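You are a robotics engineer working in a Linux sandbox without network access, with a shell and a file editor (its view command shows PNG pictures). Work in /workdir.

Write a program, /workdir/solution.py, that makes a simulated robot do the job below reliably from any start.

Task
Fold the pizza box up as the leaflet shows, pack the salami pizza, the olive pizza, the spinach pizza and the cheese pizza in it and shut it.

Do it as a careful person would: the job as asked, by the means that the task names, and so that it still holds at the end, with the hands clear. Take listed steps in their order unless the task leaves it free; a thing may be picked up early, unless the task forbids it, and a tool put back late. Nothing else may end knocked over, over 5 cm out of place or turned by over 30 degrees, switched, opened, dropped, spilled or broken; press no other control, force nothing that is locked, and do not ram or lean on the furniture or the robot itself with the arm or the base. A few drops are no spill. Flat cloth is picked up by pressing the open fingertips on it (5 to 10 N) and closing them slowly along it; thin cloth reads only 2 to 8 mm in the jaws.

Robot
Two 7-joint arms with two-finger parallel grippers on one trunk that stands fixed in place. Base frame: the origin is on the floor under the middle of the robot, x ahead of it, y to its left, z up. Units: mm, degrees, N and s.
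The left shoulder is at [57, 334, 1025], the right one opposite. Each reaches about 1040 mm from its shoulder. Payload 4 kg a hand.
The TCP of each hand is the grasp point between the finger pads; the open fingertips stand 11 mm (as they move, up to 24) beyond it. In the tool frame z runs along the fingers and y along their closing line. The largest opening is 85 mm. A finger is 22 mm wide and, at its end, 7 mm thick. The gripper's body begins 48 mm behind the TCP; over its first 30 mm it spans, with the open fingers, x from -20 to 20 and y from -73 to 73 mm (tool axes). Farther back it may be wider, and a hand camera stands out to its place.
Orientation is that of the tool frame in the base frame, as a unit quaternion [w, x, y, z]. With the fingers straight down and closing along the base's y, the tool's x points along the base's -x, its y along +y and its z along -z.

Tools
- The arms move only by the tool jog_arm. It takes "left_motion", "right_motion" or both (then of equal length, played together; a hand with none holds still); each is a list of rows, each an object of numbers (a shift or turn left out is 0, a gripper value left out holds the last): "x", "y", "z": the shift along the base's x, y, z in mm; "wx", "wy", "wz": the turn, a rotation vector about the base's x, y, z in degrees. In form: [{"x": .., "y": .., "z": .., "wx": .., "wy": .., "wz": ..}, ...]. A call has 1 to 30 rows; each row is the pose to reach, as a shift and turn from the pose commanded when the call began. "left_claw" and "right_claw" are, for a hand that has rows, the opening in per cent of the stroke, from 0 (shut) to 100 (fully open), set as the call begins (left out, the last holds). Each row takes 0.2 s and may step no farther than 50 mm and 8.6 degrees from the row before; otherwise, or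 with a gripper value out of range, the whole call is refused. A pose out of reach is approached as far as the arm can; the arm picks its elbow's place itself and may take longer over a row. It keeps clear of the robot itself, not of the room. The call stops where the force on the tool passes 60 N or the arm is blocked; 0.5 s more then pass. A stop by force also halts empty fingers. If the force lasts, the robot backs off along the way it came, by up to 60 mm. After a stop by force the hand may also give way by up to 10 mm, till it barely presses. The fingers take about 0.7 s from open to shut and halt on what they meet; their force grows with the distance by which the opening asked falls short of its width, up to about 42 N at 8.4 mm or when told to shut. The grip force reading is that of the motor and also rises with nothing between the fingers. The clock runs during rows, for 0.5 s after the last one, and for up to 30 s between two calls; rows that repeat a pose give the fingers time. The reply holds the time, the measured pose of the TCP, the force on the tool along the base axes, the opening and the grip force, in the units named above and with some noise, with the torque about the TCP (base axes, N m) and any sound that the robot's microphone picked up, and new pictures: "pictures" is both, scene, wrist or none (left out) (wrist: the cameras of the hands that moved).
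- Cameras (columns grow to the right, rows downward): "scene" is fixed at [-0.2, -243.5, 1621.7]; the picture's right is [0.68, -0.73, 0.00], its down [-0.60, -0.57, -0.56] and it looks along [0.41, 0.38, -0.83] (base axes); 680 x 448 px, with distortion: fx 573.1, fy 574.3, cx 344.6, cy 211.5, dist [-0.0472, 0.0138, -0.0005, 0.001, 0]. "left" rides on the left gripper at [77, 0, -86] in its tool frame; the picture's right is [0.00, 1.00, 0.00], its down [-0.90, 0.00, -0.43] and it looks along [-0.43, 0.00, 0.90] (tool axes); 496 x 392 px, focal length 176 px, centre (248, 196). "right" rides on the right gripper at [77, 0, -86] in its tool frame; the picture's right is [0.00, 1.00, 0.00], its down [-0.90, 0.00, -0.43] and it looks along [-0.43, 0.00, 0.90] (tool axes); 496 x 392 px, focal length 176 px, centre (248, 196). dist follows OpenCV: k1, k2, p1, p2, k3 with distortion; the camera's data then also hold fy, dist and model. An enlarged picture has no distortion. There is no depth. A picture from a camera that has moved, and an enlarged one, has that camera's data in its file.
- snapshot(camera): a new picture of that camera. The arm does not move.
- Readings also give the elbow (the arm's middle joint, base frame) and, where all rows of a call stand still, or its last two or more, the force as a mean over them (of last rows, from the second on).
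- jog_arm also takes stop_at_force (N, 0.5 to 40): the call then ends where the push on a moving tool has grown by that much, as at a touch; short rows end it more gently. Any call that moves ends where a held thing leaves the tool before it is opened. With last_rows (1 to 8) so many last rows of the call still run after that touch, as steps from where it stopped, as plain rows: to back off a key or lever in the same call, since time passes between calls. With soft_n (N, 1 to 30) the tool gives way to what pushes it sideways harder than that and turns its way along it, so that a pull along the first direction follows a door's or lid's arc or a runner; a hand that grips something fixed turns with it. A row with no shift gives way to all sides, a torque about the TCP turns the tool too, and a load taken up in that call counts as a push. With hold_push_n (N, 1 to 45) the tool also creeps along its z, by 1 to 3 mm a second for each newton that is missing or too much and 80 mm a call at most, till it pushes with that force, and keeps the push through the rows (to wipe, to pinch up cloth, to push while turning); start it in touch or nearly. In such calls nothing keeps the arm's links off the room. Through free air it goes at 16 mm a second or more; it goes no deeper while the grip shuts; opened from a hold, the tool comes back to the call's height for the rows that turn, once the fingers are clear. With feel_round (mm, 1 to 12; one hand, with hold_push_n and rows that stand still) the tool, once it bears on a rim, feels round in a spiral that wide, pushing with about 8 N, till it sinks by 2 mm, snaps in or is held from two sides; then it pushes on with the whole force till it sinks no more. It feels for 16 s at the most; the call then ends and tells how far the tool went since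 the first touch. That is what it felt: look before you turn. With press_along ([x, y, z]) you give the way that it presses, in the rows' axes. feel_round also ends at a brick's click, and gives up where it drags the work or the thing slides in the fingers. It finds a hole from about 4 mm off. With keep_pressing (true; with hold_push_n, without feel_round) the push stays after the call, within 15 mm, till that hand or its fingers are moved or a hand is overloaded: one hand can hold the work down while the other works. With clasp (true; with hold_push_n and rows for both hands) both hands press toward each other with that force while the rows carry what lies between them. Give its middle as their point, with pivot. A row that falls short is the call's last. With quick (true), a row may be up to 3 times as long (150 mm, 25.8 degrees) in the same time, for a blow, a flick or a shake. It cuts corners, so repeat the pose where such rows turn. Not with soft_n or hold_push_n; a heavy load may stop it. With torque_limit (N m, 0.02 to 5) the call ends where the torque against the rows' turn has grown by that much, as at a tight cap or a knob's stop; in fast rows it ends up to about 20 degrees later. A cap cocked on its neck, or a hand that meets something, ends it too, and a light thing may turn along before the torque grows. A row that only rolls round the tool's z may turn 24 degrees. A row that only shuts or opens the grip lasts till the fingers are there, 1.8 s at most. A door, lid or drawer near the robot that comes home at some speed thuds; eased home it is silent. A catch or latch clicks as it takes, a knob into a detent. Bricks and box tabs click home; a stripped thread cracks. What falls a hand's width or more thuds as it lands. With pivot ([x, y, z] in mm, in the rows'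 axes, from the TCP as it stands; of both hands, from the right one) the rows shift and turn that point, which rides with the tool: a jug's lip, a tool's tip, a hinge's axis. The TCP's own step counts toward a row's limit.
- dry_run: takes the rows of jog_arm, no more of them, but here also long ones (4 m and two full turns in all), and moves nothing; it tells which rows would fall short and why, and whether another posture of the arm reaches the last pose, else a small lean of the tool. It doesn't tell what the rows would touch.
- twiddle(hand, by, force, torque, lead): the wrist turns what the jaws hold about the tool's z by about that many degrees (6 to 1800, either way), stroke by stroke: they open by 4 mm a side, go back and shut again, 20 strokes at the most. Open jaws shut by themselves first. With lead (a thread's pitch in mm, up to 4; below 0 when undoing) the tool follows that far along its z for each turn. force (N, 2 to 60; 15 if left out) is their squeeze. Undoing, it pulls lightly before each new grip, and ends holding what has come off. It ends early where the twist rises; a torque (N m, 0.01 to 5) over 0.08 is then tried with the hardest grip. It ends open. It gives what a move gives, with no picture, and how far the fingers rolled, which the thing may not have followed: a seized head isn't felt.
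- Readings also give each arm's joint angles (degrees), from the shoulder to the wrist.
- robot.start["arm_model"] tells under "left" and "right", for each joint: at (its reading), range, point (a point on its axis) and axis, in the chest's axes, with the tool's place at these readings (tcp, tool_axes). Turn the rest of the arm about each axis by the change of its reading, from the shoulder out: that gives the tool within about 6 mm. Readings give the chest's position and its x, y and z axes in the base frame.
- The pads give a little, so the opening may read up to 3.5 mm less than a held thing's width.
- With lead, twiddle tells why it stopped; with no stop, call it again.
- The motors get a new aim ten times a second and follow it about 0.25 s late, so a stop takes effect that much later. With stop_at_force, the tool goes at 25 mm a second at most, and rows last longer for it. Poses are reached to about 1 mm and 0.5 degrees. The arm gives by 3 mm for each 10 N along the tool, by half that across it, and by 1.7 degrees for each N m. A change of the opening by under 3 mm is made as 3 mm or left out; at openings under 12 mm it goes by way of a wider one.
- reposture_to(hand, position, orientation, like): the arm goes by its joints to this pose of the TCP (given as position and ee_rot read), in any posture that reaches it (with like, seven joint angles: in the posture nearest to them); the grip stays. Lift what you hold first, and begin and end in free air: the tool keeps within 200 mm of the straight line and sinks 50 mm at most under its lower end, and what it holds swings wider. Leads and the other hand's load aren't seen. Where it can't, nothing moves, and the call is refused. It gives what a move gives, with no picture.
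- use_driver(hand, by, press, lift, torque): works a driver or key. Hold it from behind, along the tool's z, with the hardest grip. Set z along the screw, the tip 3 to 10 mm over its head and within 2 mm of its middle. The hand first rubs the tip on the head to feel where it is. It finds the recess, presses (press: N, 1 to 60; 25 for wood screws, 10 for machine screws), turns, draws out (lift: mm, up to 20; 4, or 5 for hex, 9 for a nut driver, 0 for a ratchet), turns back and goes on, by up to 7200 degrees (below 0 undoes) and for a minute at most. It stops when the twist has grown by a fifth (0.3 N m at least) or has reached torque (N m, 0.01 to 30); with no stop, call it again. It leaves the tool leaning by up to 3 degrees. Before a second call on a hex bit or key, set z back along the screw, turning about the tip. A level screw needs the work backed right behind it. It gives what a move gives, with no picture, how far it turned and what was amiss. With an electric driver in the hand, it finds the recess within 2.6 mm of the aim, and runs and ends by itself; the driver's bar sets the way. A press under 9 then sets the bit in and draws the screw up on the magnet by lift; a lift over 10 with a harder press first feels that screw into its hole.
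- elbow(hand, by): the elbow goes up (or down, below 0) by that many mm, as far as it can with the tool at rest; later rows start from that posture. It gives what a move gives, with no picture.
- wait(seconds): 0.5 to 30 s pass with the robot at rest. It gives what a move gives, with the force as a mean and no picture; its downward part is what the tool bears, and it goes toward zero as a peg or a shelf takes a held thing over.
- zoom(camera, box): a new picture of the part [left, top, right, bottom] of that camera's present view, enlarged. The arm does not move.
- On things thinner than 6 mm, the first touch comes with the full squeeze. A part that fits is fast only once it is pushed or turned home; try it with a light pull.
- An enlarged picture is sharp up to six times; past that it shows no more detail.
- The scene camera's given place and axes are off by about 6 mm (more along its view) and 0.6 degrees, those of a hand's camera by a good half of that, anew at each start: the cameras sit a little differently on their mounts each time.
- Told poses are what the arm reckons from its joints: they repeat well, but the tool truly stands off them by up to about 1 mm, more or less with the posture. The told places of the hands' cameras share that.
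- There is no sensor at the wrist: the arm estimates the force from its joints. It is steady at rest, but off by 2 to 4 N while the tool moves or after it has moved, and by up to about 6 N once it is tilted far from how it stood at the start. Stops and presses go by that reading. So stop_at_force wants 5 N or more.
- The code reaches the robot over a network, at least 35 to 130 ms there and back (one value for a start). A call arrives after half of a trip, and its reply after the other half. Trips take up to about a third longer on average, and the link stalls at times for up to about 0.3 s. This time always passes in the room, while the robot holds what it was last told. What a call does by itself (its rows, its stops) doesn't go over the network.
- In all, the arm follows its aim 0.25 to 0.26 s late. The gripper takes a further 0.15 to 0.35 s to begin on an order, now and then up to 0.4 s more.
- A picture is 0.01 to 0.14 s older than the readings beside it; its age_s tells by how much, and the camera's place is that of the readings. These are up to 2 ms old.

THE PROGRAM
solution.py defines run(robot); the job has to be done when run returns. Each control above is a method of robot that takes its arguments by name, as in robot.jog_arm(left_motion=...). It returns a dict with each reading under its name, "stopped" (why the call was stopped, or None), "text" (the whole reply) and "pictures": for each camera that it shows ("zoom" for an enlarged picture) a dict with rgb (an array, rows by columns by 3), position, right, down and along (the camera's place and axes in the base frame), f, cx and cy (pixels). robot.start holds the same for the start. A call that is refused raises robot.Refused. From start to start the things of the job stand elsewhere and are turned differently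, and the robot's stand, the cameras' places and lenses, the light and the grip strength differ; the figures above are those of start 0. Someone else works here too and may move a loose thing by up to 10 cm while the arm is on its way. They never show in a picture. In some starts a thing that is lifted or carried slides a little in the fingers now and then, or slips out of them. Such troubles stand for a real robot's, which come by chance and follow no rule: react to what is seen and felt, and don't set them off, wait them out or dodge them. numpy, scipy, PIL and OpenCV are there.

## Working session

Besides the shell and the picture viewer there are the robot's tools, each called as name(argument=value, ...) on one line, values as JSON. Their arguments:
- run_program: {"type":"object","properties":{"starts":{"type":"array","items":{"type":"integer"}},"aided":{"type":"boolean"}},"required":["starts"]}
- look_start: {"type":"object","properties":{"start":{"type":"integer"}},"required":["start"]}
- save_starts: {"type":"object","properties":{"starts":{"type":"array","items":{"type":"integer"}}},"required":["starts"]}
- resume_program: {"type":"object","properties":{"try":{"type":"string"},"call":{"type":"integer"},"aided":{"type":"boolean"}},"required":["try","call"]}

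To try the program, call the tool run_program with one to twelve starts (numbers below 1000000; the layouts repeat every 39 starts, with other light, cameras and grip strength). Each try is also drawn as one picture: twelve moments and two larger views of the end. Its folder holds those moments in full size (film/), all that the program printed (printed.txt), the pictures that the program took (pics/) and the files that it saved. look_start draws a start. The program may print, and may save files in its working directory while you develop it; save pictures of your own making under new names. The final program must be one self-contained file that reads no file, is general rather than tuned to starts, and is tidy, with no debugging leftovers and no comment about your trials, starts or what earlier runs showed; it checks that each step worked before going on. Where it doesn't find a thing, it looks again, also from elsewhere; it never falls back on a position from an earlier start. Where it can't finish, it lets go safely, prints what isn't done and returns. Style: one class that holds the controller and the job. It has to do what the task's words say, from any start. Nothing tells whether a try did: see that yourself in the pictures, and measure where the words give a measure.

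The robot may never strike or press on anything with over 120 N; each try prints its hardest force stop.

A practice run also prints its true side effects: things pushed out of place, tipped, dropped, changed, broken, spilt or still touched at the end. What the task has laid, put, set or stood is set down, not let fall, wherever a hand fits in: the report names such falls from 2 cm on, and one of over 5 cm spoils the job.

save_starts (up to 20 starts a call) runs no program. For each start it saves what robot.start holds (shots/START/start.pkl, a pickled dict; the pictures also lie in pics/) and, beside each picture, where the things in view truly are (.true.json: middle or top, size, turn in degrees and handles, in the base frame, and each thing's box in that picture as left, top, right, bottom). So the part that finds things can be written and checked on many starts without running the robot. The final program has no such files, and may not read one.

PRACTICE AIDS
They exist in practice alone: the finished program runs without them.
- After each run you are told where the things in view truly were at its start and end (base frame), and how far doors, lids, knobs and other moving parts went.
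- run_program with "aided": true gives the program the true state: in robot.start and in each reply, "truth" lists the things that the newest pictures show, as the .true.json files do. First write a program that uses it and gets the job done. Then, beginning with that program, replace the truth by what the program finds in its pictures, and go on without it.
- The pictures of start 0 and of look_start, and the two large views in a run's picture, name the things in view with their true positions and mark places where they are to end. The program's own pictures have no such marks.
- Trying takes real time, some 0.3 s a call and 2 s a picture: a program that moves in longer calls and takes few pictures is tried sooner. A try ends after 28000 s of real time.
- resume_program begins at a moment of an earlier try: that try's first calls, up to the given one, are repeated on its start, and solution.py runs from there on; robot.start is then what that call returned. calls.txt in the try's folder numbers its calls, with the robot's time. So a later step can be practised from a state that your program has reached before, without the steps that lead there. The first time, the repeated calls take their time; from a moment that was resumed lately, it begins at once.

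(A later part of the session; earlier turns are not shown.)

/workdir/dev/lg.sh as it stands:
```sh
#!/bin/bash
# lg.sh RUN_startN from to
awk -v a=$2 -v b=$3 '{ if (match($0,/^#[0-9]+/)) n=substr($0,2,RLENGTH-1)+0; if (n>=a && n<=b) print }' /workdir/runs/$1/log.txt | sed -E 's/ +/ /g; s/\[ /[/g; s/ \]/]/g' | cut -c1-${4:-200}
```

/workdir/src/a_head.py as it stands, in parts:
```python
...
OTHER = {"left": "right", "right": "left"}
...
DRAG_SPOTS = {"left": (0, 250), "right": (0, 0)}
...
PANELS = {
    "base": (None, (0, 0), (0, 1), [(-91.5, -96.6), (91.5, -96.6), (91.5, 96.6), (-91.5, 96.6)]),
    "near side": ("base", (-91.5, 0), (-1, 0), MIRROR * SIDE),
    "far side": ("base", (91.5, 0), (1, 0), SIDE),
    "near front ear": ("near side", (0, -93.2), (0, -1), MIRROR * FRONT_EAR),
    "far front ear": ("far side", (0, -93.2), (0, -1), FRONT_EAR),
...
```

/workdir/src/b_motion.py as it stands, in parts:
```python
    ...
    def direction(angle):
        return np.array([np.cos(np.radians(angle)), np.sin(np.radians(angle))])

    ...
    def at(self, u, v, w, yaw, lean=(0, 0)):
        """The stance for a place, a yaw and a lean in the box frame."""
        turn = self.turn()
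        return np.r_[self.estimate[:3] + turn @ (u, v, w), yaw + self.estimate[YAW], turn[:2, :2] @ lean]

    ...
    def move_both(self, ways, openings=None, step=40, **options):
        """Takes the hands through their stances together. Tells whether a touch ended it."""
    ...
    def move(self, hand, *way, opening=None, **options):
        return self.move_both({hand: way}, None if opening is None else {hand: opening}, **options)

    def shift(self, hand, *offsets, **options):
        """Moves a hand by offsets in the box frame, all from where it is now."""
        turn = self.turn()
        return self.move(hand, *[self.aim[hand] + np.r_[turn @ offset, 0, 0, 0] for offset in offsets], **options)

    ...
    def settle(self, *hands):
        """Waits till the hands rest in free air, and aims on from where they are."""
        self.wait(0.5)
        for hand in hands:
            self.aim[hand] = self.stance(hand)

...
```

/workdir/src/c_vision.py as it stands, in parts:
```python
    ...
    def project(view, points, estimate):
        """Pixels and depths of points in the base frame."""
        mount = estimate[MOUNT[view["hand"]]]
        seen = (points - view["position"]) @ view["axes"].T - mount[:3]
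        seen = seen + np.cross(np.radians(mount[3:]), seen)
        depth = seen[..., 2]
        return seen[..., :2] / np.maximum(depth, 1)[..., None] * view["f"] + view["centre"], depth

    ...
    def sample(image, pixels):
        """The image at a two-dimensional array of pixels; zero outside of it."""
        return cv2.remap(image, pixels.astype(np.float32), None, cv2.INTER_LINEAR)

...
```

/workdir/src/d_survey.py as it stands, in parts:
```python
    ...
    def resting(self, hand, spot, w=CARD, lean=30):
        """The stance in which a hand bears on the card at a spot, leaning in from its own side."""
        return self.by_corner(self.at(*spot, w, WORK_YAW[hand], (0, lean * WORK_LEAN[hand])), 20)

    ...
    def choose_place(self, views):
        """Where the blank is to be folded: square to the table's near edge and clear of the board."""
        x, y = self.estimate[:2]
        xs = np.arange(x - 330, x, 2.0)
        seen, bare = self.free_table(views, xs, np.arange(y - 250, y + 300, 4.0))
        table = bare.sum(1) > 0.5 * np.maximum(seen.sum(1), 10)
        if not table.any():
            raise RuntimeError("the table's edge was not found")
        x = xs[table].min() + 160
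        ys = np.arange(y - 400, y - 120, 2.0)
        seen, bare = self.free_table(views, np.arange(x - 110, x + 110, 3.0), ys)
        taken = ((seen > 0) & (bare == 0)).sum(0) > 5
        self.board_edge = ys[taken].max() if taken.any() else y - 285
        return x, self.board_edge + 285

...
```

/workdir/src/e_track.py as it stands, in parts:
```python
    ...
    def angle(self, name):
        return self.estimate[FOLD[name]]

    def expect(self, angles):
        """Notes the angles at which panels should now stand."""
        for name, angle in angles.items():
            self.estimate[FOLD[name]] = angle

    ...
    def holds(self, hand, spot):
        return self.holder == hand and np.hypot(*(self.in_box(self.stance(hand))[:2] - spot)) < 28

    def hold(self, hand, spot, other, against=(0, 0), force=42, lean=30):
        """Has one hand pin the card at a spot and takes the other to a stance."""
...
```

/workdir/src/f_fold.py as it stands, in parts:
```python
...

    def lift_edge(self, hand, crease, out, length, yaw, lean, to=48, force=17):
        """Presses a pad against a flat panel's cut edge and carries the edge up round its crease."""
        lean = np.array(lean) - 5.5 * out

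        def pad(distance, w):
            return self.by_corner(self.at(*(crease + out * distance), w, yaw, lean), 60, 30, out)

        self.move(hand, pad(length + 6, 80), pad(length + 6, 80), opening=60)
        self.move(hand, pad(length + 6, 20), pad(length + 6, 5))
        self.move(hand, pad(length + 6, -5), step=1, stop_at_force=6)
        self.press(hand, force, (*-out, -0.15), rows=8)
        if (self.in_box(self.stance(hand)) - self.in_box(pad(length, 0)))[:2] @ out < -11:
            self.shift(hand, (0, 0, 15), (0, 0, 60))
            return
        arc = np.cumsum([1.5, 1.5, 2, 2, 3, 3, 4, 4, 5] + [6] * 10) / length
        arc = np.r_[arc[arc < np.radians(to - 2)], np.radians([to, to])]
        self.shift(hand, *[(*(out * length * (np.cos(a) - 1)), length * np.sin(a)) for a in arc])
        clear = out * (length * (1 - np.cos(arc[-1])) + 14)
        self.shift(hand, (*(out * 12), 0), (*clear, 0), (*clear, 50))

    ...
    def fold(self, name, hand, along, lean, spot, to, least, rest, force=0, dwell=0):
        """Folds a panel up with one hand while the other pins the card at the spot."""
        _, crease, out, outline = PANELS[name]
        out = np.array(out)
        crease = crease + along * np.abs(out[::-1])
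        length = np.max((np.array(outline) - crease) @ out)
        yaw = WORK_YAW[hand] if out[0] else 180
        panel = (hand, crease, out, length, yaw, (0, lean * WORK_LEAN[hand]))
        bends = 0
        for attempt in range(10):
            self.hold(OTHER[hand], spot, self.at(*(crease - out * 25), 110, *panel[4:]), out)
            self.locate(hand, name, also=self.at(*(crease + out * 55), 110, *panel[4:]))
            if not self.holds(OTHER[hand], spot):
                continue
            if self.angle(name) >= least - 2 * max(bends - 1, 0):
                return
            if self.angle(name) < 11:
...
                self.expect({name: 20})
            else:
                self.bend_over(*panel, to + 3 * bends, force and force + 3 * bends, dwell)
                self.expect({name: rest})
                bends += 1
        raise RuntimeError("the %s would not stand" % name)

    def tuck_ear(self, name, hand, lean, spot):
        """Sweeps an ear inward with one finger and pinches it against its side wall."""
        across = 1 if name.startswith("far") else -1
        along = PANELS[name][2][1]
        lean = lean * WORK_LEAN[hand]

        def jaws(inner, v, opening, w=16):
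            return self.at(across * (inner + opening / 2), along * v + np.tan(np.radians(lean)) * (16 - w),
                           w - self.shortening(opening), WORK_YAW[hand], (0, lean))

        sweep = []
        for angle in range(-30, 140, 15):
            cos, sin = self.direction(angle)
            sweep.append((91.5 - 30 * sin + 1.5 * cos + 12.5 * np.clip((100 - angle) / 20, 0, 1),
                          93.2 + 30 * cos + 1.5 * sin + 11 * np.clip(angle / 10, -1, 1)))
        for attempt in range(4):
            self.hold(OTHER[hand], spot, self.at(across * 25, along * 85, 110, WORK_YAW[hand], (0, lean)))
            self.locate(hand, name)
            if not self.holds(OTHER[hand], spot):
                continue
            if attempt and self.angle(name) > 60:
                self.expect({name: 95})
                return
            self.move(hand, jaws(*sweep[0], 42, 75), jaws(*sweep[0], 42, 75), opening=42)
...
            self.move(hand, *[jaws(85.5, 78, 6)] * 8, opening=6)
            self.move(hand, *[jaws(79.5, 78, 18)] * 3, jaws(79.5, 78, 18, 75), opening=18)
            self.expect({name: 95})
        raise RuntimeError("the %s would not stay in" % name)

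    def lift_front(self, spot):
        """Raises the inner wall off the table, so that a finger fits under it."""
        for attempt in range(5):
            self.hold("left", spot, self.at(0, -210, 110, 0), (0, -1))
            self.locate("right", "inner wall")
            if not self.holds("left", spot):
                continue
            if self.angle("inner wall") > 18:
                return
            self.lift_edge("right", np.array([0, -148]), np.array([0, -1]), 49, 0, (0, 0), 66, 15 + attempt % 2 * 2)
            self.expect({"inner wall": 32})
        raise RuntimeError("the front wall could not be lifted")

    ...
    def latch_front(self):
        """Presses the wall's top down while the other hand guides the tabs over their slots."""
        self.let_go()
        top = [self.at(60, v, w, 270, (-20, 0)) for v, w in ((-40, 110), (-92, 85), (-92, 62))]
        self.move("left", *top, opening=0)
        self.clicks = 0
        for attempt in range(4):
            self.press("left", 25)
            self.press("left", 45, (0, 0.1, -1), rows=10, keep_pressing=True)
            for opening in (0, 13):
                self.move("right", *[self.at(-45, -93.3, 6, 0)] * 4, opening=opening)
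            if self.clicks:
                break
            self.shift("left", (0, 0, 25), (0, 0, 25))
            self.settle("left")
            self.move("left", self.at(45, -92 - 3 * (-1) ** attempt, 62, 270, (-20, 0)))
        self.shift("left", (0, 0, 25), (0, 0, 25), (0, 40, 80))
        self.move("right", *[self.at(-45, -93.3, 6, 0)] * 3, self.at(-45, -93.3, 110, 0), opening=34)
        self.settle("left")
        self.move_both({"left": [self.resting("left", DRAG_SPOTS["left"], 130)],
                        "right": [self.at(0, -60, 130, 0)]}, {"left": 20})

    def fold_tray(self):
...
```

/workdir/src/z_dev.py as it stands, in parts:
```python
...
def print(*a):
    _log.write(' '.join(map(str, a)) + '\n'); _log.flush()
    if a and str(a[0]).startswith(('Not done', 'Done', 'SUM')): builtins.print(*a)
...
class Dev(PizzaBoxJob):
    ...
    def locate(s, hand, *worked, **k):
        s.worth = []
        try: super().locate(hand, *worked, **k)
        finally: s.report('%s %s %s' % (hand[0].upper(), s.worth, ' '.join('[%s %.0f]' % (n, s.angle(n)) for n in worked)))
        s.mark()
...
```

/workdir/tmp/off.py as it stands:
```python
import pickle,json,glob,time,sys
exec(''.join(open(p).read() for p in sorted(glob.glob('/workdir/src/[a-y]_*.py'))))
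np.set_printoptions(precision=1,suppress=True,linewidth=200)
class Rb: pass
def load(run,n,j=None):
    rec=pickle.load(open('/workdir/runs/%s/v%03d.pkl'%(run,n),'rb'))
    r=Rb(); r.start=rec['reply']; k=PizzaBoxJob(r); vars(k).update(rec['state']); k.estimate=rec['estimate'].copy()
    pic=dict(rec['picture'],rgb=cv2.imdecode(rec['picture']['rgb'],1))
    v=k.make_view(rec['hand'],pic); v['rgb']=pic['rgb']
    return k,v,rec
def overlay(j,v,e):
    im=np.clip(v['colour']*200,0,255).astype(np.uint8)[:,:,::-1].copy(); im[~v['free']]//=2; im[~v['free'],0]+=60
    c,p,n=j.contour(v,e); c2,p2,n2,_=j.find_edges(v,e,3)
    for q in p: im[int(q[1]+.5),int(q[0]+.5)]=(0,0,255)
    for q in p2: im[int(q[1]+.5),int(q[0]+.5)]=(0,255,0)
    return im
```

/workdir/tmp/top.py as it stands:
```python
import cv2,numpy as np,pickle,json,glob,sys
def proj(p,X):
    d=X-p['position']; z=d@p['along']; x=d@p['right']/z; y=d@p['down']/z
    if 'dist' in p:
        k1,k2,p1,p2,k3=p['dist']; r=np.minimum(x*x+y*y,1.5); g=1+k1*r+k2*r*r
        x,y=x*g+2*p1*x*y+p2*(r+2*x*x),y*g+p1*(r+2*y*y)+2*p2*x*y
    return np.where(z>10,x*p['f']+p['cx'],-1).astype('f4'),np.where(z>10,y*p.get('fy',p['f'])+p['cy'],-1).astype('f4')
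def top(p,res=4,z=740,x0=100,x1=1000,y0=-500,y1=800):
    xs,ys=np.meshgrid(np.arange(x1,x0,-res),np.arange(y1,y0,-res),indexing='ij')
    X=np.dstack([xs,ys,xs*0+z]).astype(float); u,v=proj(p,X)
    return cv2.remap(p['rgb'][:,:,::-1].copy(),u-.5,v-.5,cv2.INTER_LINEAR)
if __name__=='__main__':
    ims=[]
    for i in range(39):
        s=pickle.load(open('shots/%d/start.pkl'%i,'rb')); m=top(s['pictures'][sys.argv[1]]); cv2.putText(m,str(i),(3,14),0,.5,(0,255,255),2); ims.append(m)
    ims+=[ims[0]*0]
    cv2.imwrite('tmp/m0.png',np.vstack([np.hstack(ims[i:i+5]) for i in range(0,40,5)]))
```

View /workdir/tmp/a.png

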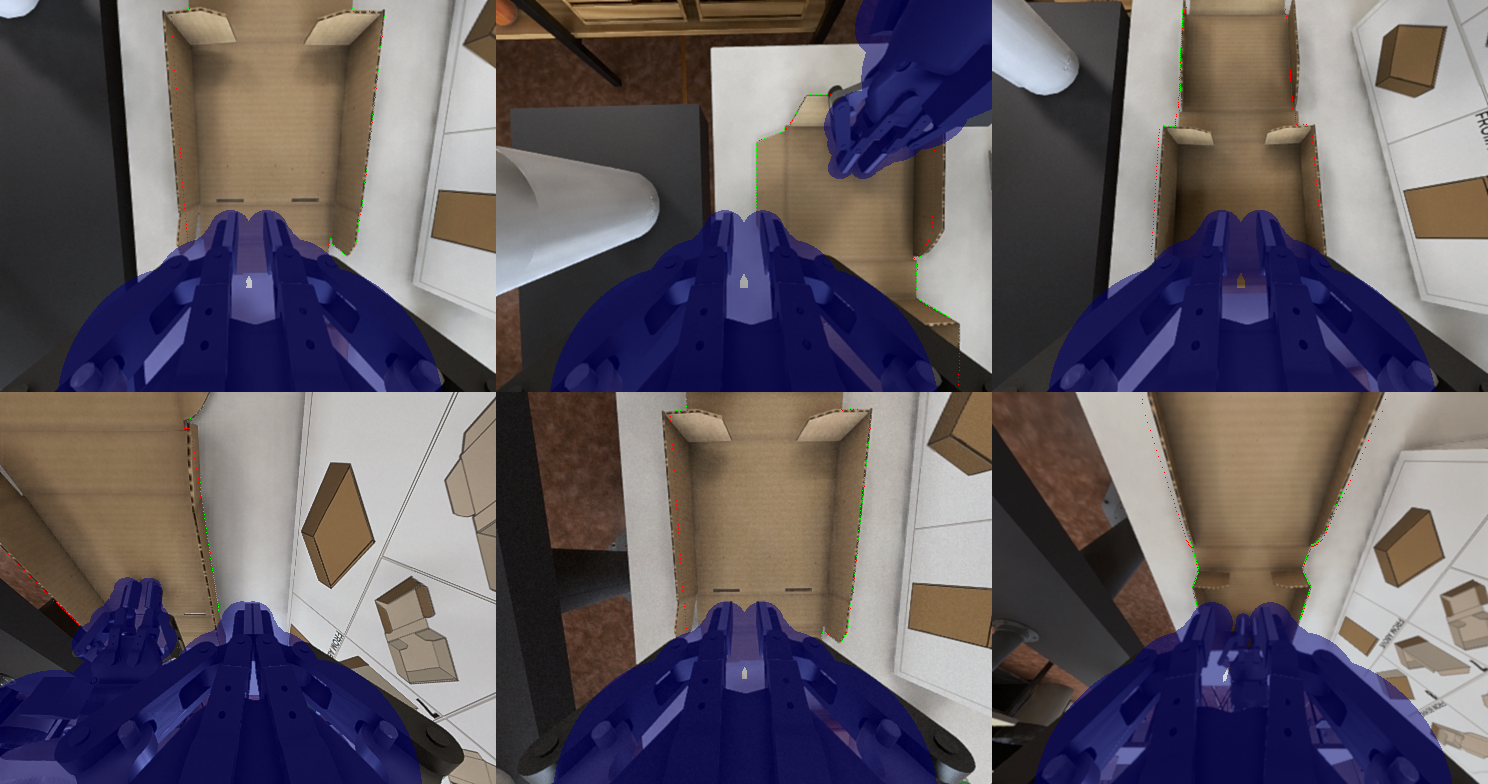

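```bash
cd /workdir && dev/lg.sh 041_start7 117 140 170 | grep -E "T:|E#"; echo; dev/lg.sh 041_start30 127 160 170 | grep -E "T:|E#"; echo;  dev/lg.sh 041_start35 129 166 170 | grep -E "T:"; grep -h "heard\|latch_front R" runs/041_start{7,30,35}/log.txt | sed -E 's/ +/ /g' | cut -c1-140
```

```text
 T: pizza box [361, 178, 742] y3.0 t0 Nback_ear=140 Nside=84
 T: Nback_ear=172 Nside=86
 T: Nback_ear=96 Nside=78
 T: Nback_ear=94
 E#125 R [0.98] [near back ear 95] [360.2 177.2 740. 2.9] err [0.2 -0.8 -0. -0.1] near side 87(78), near front ear 0(-11)
 E#128 R [0.58, 0.58, 0.58, 0.58] [near front ear 0] [359.9 177.9 740. 2.9] err [-0.1 -0.1 -0. -0.1] near side 87(78), near front ear 0(-11)
 T: Nfront_ear=138 Nside=85
 T: Nfront_ear=172 Nside=90
 T: Nfront_ear=95 Nside=84
 T: Nfront_ear=92
 E#135 R [1.0] [near front ear 95] [360.1 177.6 740. 3.] err [0.1 -0.4 -0. -0.] near side 87(84), near front ear 95(92), far back ear 95(93)
 E#138 R [1.0] [far front ear 1] [359.7 177.7 740. 3.] err [-0.3 -0.3 -0. 0.] near side 87(84), near front ear 95(92), far back ear 95(93)
 T: Ffront_ear=135

 T: pizza box [512, 128, 742] y3.0 t0 Nback_ear=145 Nside=85
 T: Nback_ear=172 Nside=86
 T: Nback_ear=99 Nside=77 back_wall=-1
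 T: Nback_ear=96
 E#135 R [0.99] [near back ear 95] [512. 126.7 739.8 2.7] err [-0. -1.3 -0.2 -0.3] near side 87(77), near front ear 0(-12)
 E#138 R [0.58, 0.58, 0.58, 0.58] [near front ear 0] [512.1 128.2 739.8 2.8] err [0.1 -0.8 -0.2 -0.2] near side 87(77), near front ear 0(-12)
 T: Nfront_ear=-2 Nside=86
 T: Nfront_ear=-2 Nside=92
 T: back_wall=-0 Nside=86
 E#145 R [1.0] [near front ear -3] [510.9 129.2 739.8 2.4] err [-0.1 -0.8 -0.2 0.4] 
 T: Nfront_ear=136 Nside=85
 T: Nfront_ear=172 Nside=90
 T: Nfront_ear=93 Nside=84
 E#152 R [1.0] [near front ear 94] [510.9 129.2 739.8 2.4] err [-0.1 -0.8 -0.2 0.4] near side 87(84)
 E#155 R [1.0] [far front ear -1] [510.9 129.1 739.8 2.5] err [-0.1 -0.9 -0.2 0.5] near side 87(84)
 T: Ffront_ear=134 Fside=82
 T: Ffront_ear=172 Fside=90

 T: Nback_ear=139 Nside=83
 T: Nback_ear=172 Nside=90
 T: Nback_ear=95 Nside=83
 T: Nback_ear=93
 T: pizza box [398, 342, 742] y-1.0 t0
 T: Nfront_ear=137 Nside=85
 T: Nfront_ear=172 Nside=90
 T: Nfront_ear=98 Nside=86
 T: Nfront_ear=95
 T: Ffront_ear=133 Fside=84
 T: Ffront_ear=172 Fside=90
 T: Ffront_ear=96 Fside=85
 T: Ffront_ear=94
#175 299s latch_front R [-45. -94.8 5.2 -0.2 0. 0. ] F[ 0.9 -2.4 1.9] o9.1 g31 
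#176 300s latch_front R [-44.9 -93.8 5.3 0.3 0. 0. ] F[ 0.6 -0.5 -0.2] o13.2 g1 heard: click, click
#178 305s latch_front R [-45.6 -94.1 108.7 0.3 0. 0. ] F[0.8 0.6 0.8] o34.1 g0 
#195 328s latch_front R [-44.4 -95.2 5.2 -0.4 0.1 -0.1] F[ 2.6 -1.2 -0.4] o9.2 g27 
#196 330s latch_front R [-44.8 -93.8 6. 0. 0.2 -0.1] F[ 1. 0.8 -0.7] o13.3 g0 heard: click, click
#198 333s latch_front R [-44.3 -94.1 109.6 0. 0.1 -0. ] F[ 0.5 1.1 -0.6] o34.5 g0 
#195 337s latch_front R [-44.5 -94.6 6. -0. 0.2 -0.1] F[ 0.7 -0.1 2. ] o9.2 g38 
#196 338s latch_front R [-44.5 -94. 6.2 -0. 0.1 0.1] F[0.3 1.5 1.4] o13.3 g0 heard: click, click
#198 342s latch_front R [-44.7 -93.4 110.5 -0. 0.1 0.2] F[-1.3 0.4 0.5] o34.0 g0 
```

```bash
cd /workdir && cat tmp/leaf.py | head -20; python3 tmp/lay3.py | cut -c1-170
```

```text
import sys; sys.path.insert(0,'tmp')
from top import *
ims=[]
for i,xe in ((28,230),(37,230),(24,230),(19,280),(2,180),(38,280),(30,330),(17,180)):
    s=pickle.load(open('shots/%d/start.pkl'%i,'rb'))
    T={}
    for f in glob.glob(f'shots/{i}/pics/*.true.json'):
        for t in json.load(open(f))['things']: T[t['name']]=t
    lf=T['leaflet']; print(i,lf)
    y=lf['centre'][1]
    m=top(s['pictures']['left'],res=1,x0=xe+280,x1=xe+480,y0=y-300,y1=y+300)
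    for d in (320,340,360,380,400): cv2.line(m,(0,480-d),(25,480-d),(0,0,255),1); cv2.line(m,(575,480-d),(600,480-d),(0,0,255),1); cv2.putText(m,str(d),(26,484-d),0,.4,(0,0,255))
    cv2.putText(m,str(i),(3,14),0,.5,(0,255,255),2); ims.append(m)
cv2.imwrite('tmp/a.png',np.vstack([np.hstack(ims[i:i+2]) for i in (0,2,4,6)]))
0 box [486.0, 268.0] 2.0 board [463. -88.] near [280, 294] left [644, 656] leaf None None shaker [720.0, -50.0]
1 box [408.0, 169.0] -10.0 board [ 451. -151.] near [294, 288] left [592, 584] leaf None None shaker [720.0, -100.0]
2 box [365.0, 163.0] -7.0 board [ 385. -198.] near [178] left [536, 546] leaf [681.0, 230.0] -90.0 shaker [620.0, -150.0]
3 box [417.0, 216.0] 18.0 board [ 497. -132.] near [230, 228, 224] left [588, 560] leaf None None shaker [670.0, -100.0]
4 box [443.0, 247.0] 16.0 board [430. -84.] near [272, 268] left [642, 642] leaf [762.0, 266.0] -92.0 shaker None
5 box [383.0, 157.0] 8.0 board [ 492. -140.] near [232] left [590, 568] leaf [703.0, 313.0] -84.0 shaker [670.0, -100.0]
6 box [379.0, 279.0] 17.0 board [408. -48.] near [220] left [682, 674] leaf [717.0, 377.0] -92.0 shaker [670.0, 0.0]
7 box [351.0, 155.0] 4.0 board [ 385. -189.] near [178, 176] left [530, 544] leaf None None shaker [620.0, -150.0]
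8 box [515.0, 131.0] -1.0 board [ 528. -209.] near [328, 336, 328] left [494, 476] leaf None None shaker [770.0, -200.0]
9 box [477.0, 306.0] -10.0 board [503. -42.] near [332, 326] left [686, 680] leaf [793.0, 305.0] -86.0 shaker None
10 box [392.0, 83.0] -4.0 board [ 347. -245.] near [170, 218, 172] left [494, 492] leaf None None shaker None
11 box [315.0, 246.0] 0.0 board [385. -92.] near [204, 180] left [632, 636] leaf [656.0, 273.0] -85.0 shaker [620.0, -50.0]
12 box [373.0, 186.0] 14.0 board [ 421. -104.] near [222, 228] left [624, 642] leaf [700.0, 359.0] -83.0 shaker [670.0, -50.0]
13 box [414.0, 259.0] 9.0 board [488. -88.] near [232, 298, 232] left [638, 650] leaf [715.0, 271.0] -92.0 shaker [670.0, -50.0]
14 box [352.0, 228.0] 10.0 board [405. -90.] near [192] left [640, 638] leaf [652.0, 371.0] -85.0 shaker [620.0, -50.0]
15 box [489.0, 220.0] 23.0 board [469. -81.] near [304, 282] left [638, 640] leaf [779.0, 361.0] -89.0 shaker [720.0, -50.0]
16 box [557.0, 262.0] 5.0 board [504. -39.] near [330, 324, 326] left [682, 702] leaf [800.0, 298.0] -84.0 shaker None
17 box [331.0, 160.0] -11.0 board [ 346. -142.] near [190] left [584, 594] leaf [643.0, 248.0] -85.0 shaker [620.0, -100.0]
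18 box [409.0, 117.0] 10.0 board [ 424. -229.] near [246, 226] left [486, 498] leaf [717.0, 64.0] -86.0 shaker [670.0, -200.0]
19 box [414.0, 167.0] -16.0 board [ 546. -138.] near [280, 282, 280] left [580, 592] leaf [734.0, 293.0] -86.0 shaker None
20 box [486.0, 272.0] 3.0 board [488. -35.] near [282, 292, 276] left [680, 680] leaf None None shaker [720.0, 0.0]
21 box [425.0, 187.0] 20.0 board [ 503. -130.] near [286, 280, 282] left [578, 578] leaf [741.0, 271.0] -87.0 shaker None
22 box [476.0, 266.0] 14.0 board [478. -36.] near [280] left [690, 678] leaf [777.0, 278.0] -91.0 shaker None
23 box [367.0, 168.0] 11.0 board [ 405. -149.] near [170] left [584, 576] leaf [656.0, 286.0] -89.0 shaker [620.0, -100.0]
24 box [384.0, 272.0] -5.0 board [452. -38.] near [238, 218] left [684, 682] leaf [682.0, 321.0] -89.0 shaker [670.0, 0.0]
25 box [366.0, 293.0] 6.0 board [437. -58.] near [236, 218] left [682, 684] leaf [709.0, 376.0] -95.0 shaker [670.0, 0.0]
26 box [373.0, 162.0] 2.0 board [ 371. -153.] near [238] left [582, 600] leaf [696.0, 183.0] -92.0 shaker [670.0, -100.0]
27 box [327.0, 168.0] -4.0 board [ 392. -125.] near [184] left [584, 586] leaf [659.0, 223.0] -92.0 shaker [620.0, -100.0]
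28 box [409.0, 92.0] 8.0 board [ 412. -257.] near [230, 242] left [492, 486] leaf [682.0, 223.0] -87.0 shaker None
29 box [461.0, 225.0] -8.0 board [534. -87.] near [282, 276, 284] left [638, 628] leaf None None shaker None
30 box [510.0, 59.0] 5.0 board [ 570. -230.] near [330, 330, 328] left [486, 478] leaf [796.0, 136.0] -84.0 shaker None
31 box [532.0, 136.0] 18.0 board [ 541. -196.] near [328, 328, 336] left [536, 534] leaf None None shaker None
32 box [394.0, 238.0] -3.0 board [ 477. -102.] near [] left [628, 640] leaf None None shaker [720.0, -50.0]
33 box [453.0, 164.0] -7.0 board [ 546. -192.] near [278, 324, 268] left [548, 534] leaf None None shaker [720.0, -150.0]
34 box [360.0, 190.0] -3.0 board [ 356. -138.] near [190] left [582, 582] leaf [656.0, 255.0] -91.0 shaker [620.0, -100.0]
35 box [373.0, 263.0] -18.0 board [433. -34.] near [230, 228] left [686, 678] leaf None None shaker [670.0, 0.0]
36 box [567.0, 264.0] 2.0 board [592. -36.] near [326, 330, 316] left [690, 696] leaf None None shaker None
37 box [403.0, 212.0] 11.0 board [ 474. -102.] near [220] left [648, 638] leaf [684.0, 385.0] -89.0 shaker [670.0, -50.0]
38 box [419.0, 89.0] 0.0 board [ 434. -194.] near [296] left [532, 552] leaf [746.0, 186.0] -93.0 shaker [720.0, -150.0]
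```

```bash
cd /workdir && python3 - <<'E'
def sub(p,a,b,n=1):
    s=open(p).read(); assert s.count(a)>=1,(p,a); open(p,'w').write(s.replace(a,b))
p='src/f_fold.py'
sub(p,'''            self.locate(hand, name)
            if not self.holds(OTHER[hand], spot):
                continue
            if attempt and''','''            self.locate(hand, PANELS[name][0], name)
            if not self.holds(OTHER[hand], spot):
                continue
            if attempt and''')
sub(p,'''            self.move(hand, jaws(*sweep[0], 42, 75), jaws(*sweep[0], 42, 75), opening=42)
            self.move(hand, *[jaws(*point, 42) for point in sweep], jaws(69, 79, 42), step=20)
''','''            self.move(hand, jaws(131, 112, 10, 75), jaws(131, 112, 10, 75), opening=10)
            self.move(hand, jaws(131, 112, 10), jaws(118, 112, 10), jaws(*sweep[0], 10), step=25)
            self.move(hand, *[jaws(*point, 42) for point in sweep[:1] + sweep], jaws(69, 79, 42), step=20, opening=42)
''')
sub(p,"range(-30, 140, 15)","range(0, 140, 15)")
sub(p,'''            if self.angle(name) >= least - 2 * max(bends - 1, 0):
                return
            if self.angle(name) < 11:
                self.lift_edge(*panel, force=(15, 13, 17)[attempt % 3])
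                self.expect({name: 20})
''','''            if self.angle(name) >= least - 2 * max(bends - 1, 0):
                self.expect({name: min(self.angle(name), rest + 3)})
                return
            if self.angle(name) < lowest:
                self.lift_edge(*panel, self.angle(name), 52, (15, 13, 17)[attempt % 3])
                self.expect({name: 22})
                lowest = 15
''')
sub(p,'''                self.expect({name: rest})
                bends += 1
''','''                self.expect({name: rest})
                bends, lowest = bends + 1, 22
''')
sub(p,"        bends = 0\n","        bends, lowest = 0, 15\n")
sub(p,"def lift_edge(self, hand, crease, out, length, yaw, lean, to=48, force=17):","def lift_edge(self, hand, crease, out, length, yaw, lean, start, to, force):")
sub(p,'''        arc = np.cumsum([1.5, 1.5, 2, 2, 3, 3, 4, 4, 5] + [6] * 10) / length
        arc = np.r_[arc[arc < np.radians(to - 2)], np.radians([to, to])]
        self.shift(hand, *[(*(out * length * (np.cos(a) - 1)), length * np.sin(a)) for a in arc])
        clear = out * (length * (1 - np.cos(arc[-1])) + 14)
''','''        arc = start + np.degrees(np.cumsum([1.5, 1.5, 2, 2, 3, 3, 4, 4, 5] + [6] * 10) / length)
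        arc = [length * (self.direction(angle) - self.direction(start)) for angle in (*arc[arc < to - 2], to, to)]
        self.shift(hand, *[(*(out * distance), w) for distance, w in arc])
        clear = out * (14 - arc[-1][0])
''')
sub(p,"49, 0, (0, 0), 66, 15 + attempt % 2 * 2)","49, 0, (0, 0), 0, 66, (15, 13, 17)[attempt % 3])")
sub(p,'''        self.shift("left", (0, 0, 25), (0, 0, 25), (0, 40, 80))
        self.move("right", *[self.at(-45, -93.3, 6, 0)] * 3, self.at(-45, -93.3, 110, 0), opening=34)
        self.settle("left")
        self.move_both({"left": [self.resting("left", DRAG_SPOTS["left"], 130)],
                        "right": [self.at(0, -60, 130, 0)]}, {"left": 20})
''','''        self.shift("left", (0, 0, 25), (0, 0, 25), (0, 40, 70))
        self.settle("left")
        self.move("left", self.resting("left", DRAG_SPOTS["left"], 130), opening=20)
        self.move("right", *[self.at(-45, -93.3, 6, 0)] * 3, self.at(-45, -93.3, 75, 0),
                  self.at(-20, -60, 130, 0, (0, 15)), opening=34)
''')
sub(p,'''        for attempt in range(4):
            self.hold(OTHER[hand], spot, self.at(across''','''        for attempt in range(6):
            self.hold(OTHER[hand], spot, self.at(across''')
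sub('src/d_survey.py',"xs[table].min() + 160","xs[table].min() + 158")
E
cat > tmp/t3.py <<'E'
exec(open('/workdir/tmp/off.py').read())
ims=[]
for run in ('041_start7','041_start30','041_start35'):
    fs=sorted(glob.glob('/workdir/runs/%s/v*.pkl'%run))[-4:]
    row=[]
    for f in fs[:3]:
        j,v,rec=load(run,int(f[-7:-4])); row.append(v['rgb'][:,:,::-1])
    ims.append(np.hstack(row))
cv2.imwrite('/workdir/tmp/a.png',np.vstack(ims))
E
python3 tmp/t3.py
```

```text
(no output)
```

View /workdir/tmp/a.png

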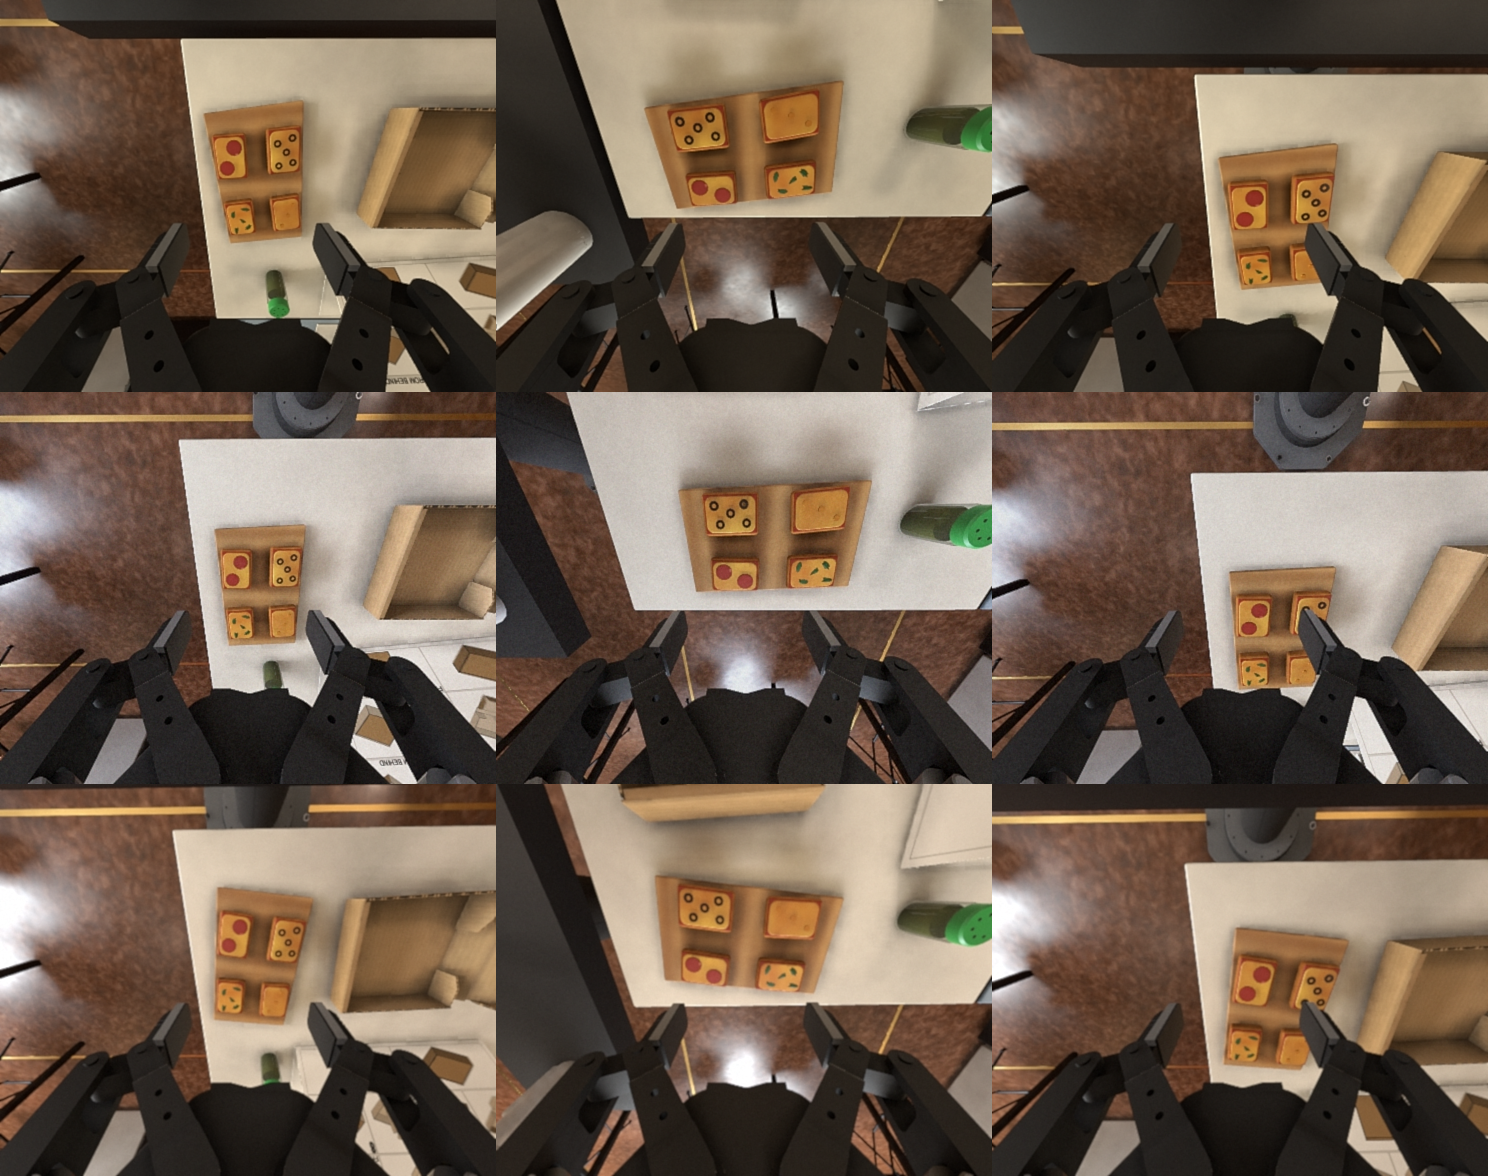

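```bash
cd /workdir && cat > tmp/t4.py <<'E'
exec(open('/workdir/tmp/off.py').read())
ims=[]
for run,k in (('041_start7',-3),('041_start30',-4),('041_start35',-2),('037_start27',-1)):
    f=sorted(glob.glob('/workdir/runs/%s/v*.pkl'%run))[k]
    try: j,v,rec=load(run,int(f[-7:-4]))
    except Exception as e: print(run,e); continue
    P=np.array([t['centre'] for n,t in rec['T'].items() if n.endswith(' pizza')]); c=P.mean(0)
    g=np.stack(np.meshgrid(c[0]+np.arange(-120,120,.5),c[1]+np.arange(-90,90,.5),[767.],indexing='xy'),-1)[:,:,0]
    im=j.sample(v['colour'].astype(np.float32),j.project(v,g,j.estimate)[0])+1e-3
    a=np.clip(im*220,0,255).astype(np.uint8)[:,:,::-1].copy()
    gr=cv2.cvtColor(np.clip(im[...,1]/im[...,0]*300-60,0,255).astype(np.uint8),cv2.COLOR_GRAY2BGR)
    ye=cv2.cvtColor(np.clip((im[...,1]-im[...,2])/im[...,0]*400,0,255).astype(np.uint8),cv2.COLOR_GRAY2BGR)
    for n,t in rec['T'].items():
        if n.endswith(' pizza'):
            R=Rotation.from_euler('z',t['yaw'],degrees=True).as_matrix()[:2,:2]
            q=np.array([[-25.5,-35.5],[25.5,-35.5],[25.5,35.5],[-25.5,35.5]])@R.T+t['centre'][:2]-c[:2]+[120,90]
            for p in q: cv2.circle(a,tuple((p*2).astype(int)),2,(255,0,0),-1)
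    ims.append(np.hstack([a,gr,ye]))
print([t for n,t in rec['T'].items() if n.endswith(' pizza') or 'board' in n][:5:4])
cv2.imwrite('/workdir/tmp/a.png',np.vstack(ims))
E
python3 tmp/t4.py
```

```text
[{'name': 'salami pizza', 'centre': [469.0, -120.0, 760.0], 'size': [51.0, 71.0, 19.0], 'yaw': 77.0, 'tilt': 0, 'foot_top_z': [750.0, 769.0]}, {'name': 'serving board', 'centre': [392.0, -125.0, 745.0], 'size': [150.0, 250.0, 10.0], 'yaw': 81.0, 'tilt': 0, 'foot_top_z': [740.0, 750.0]}]
```

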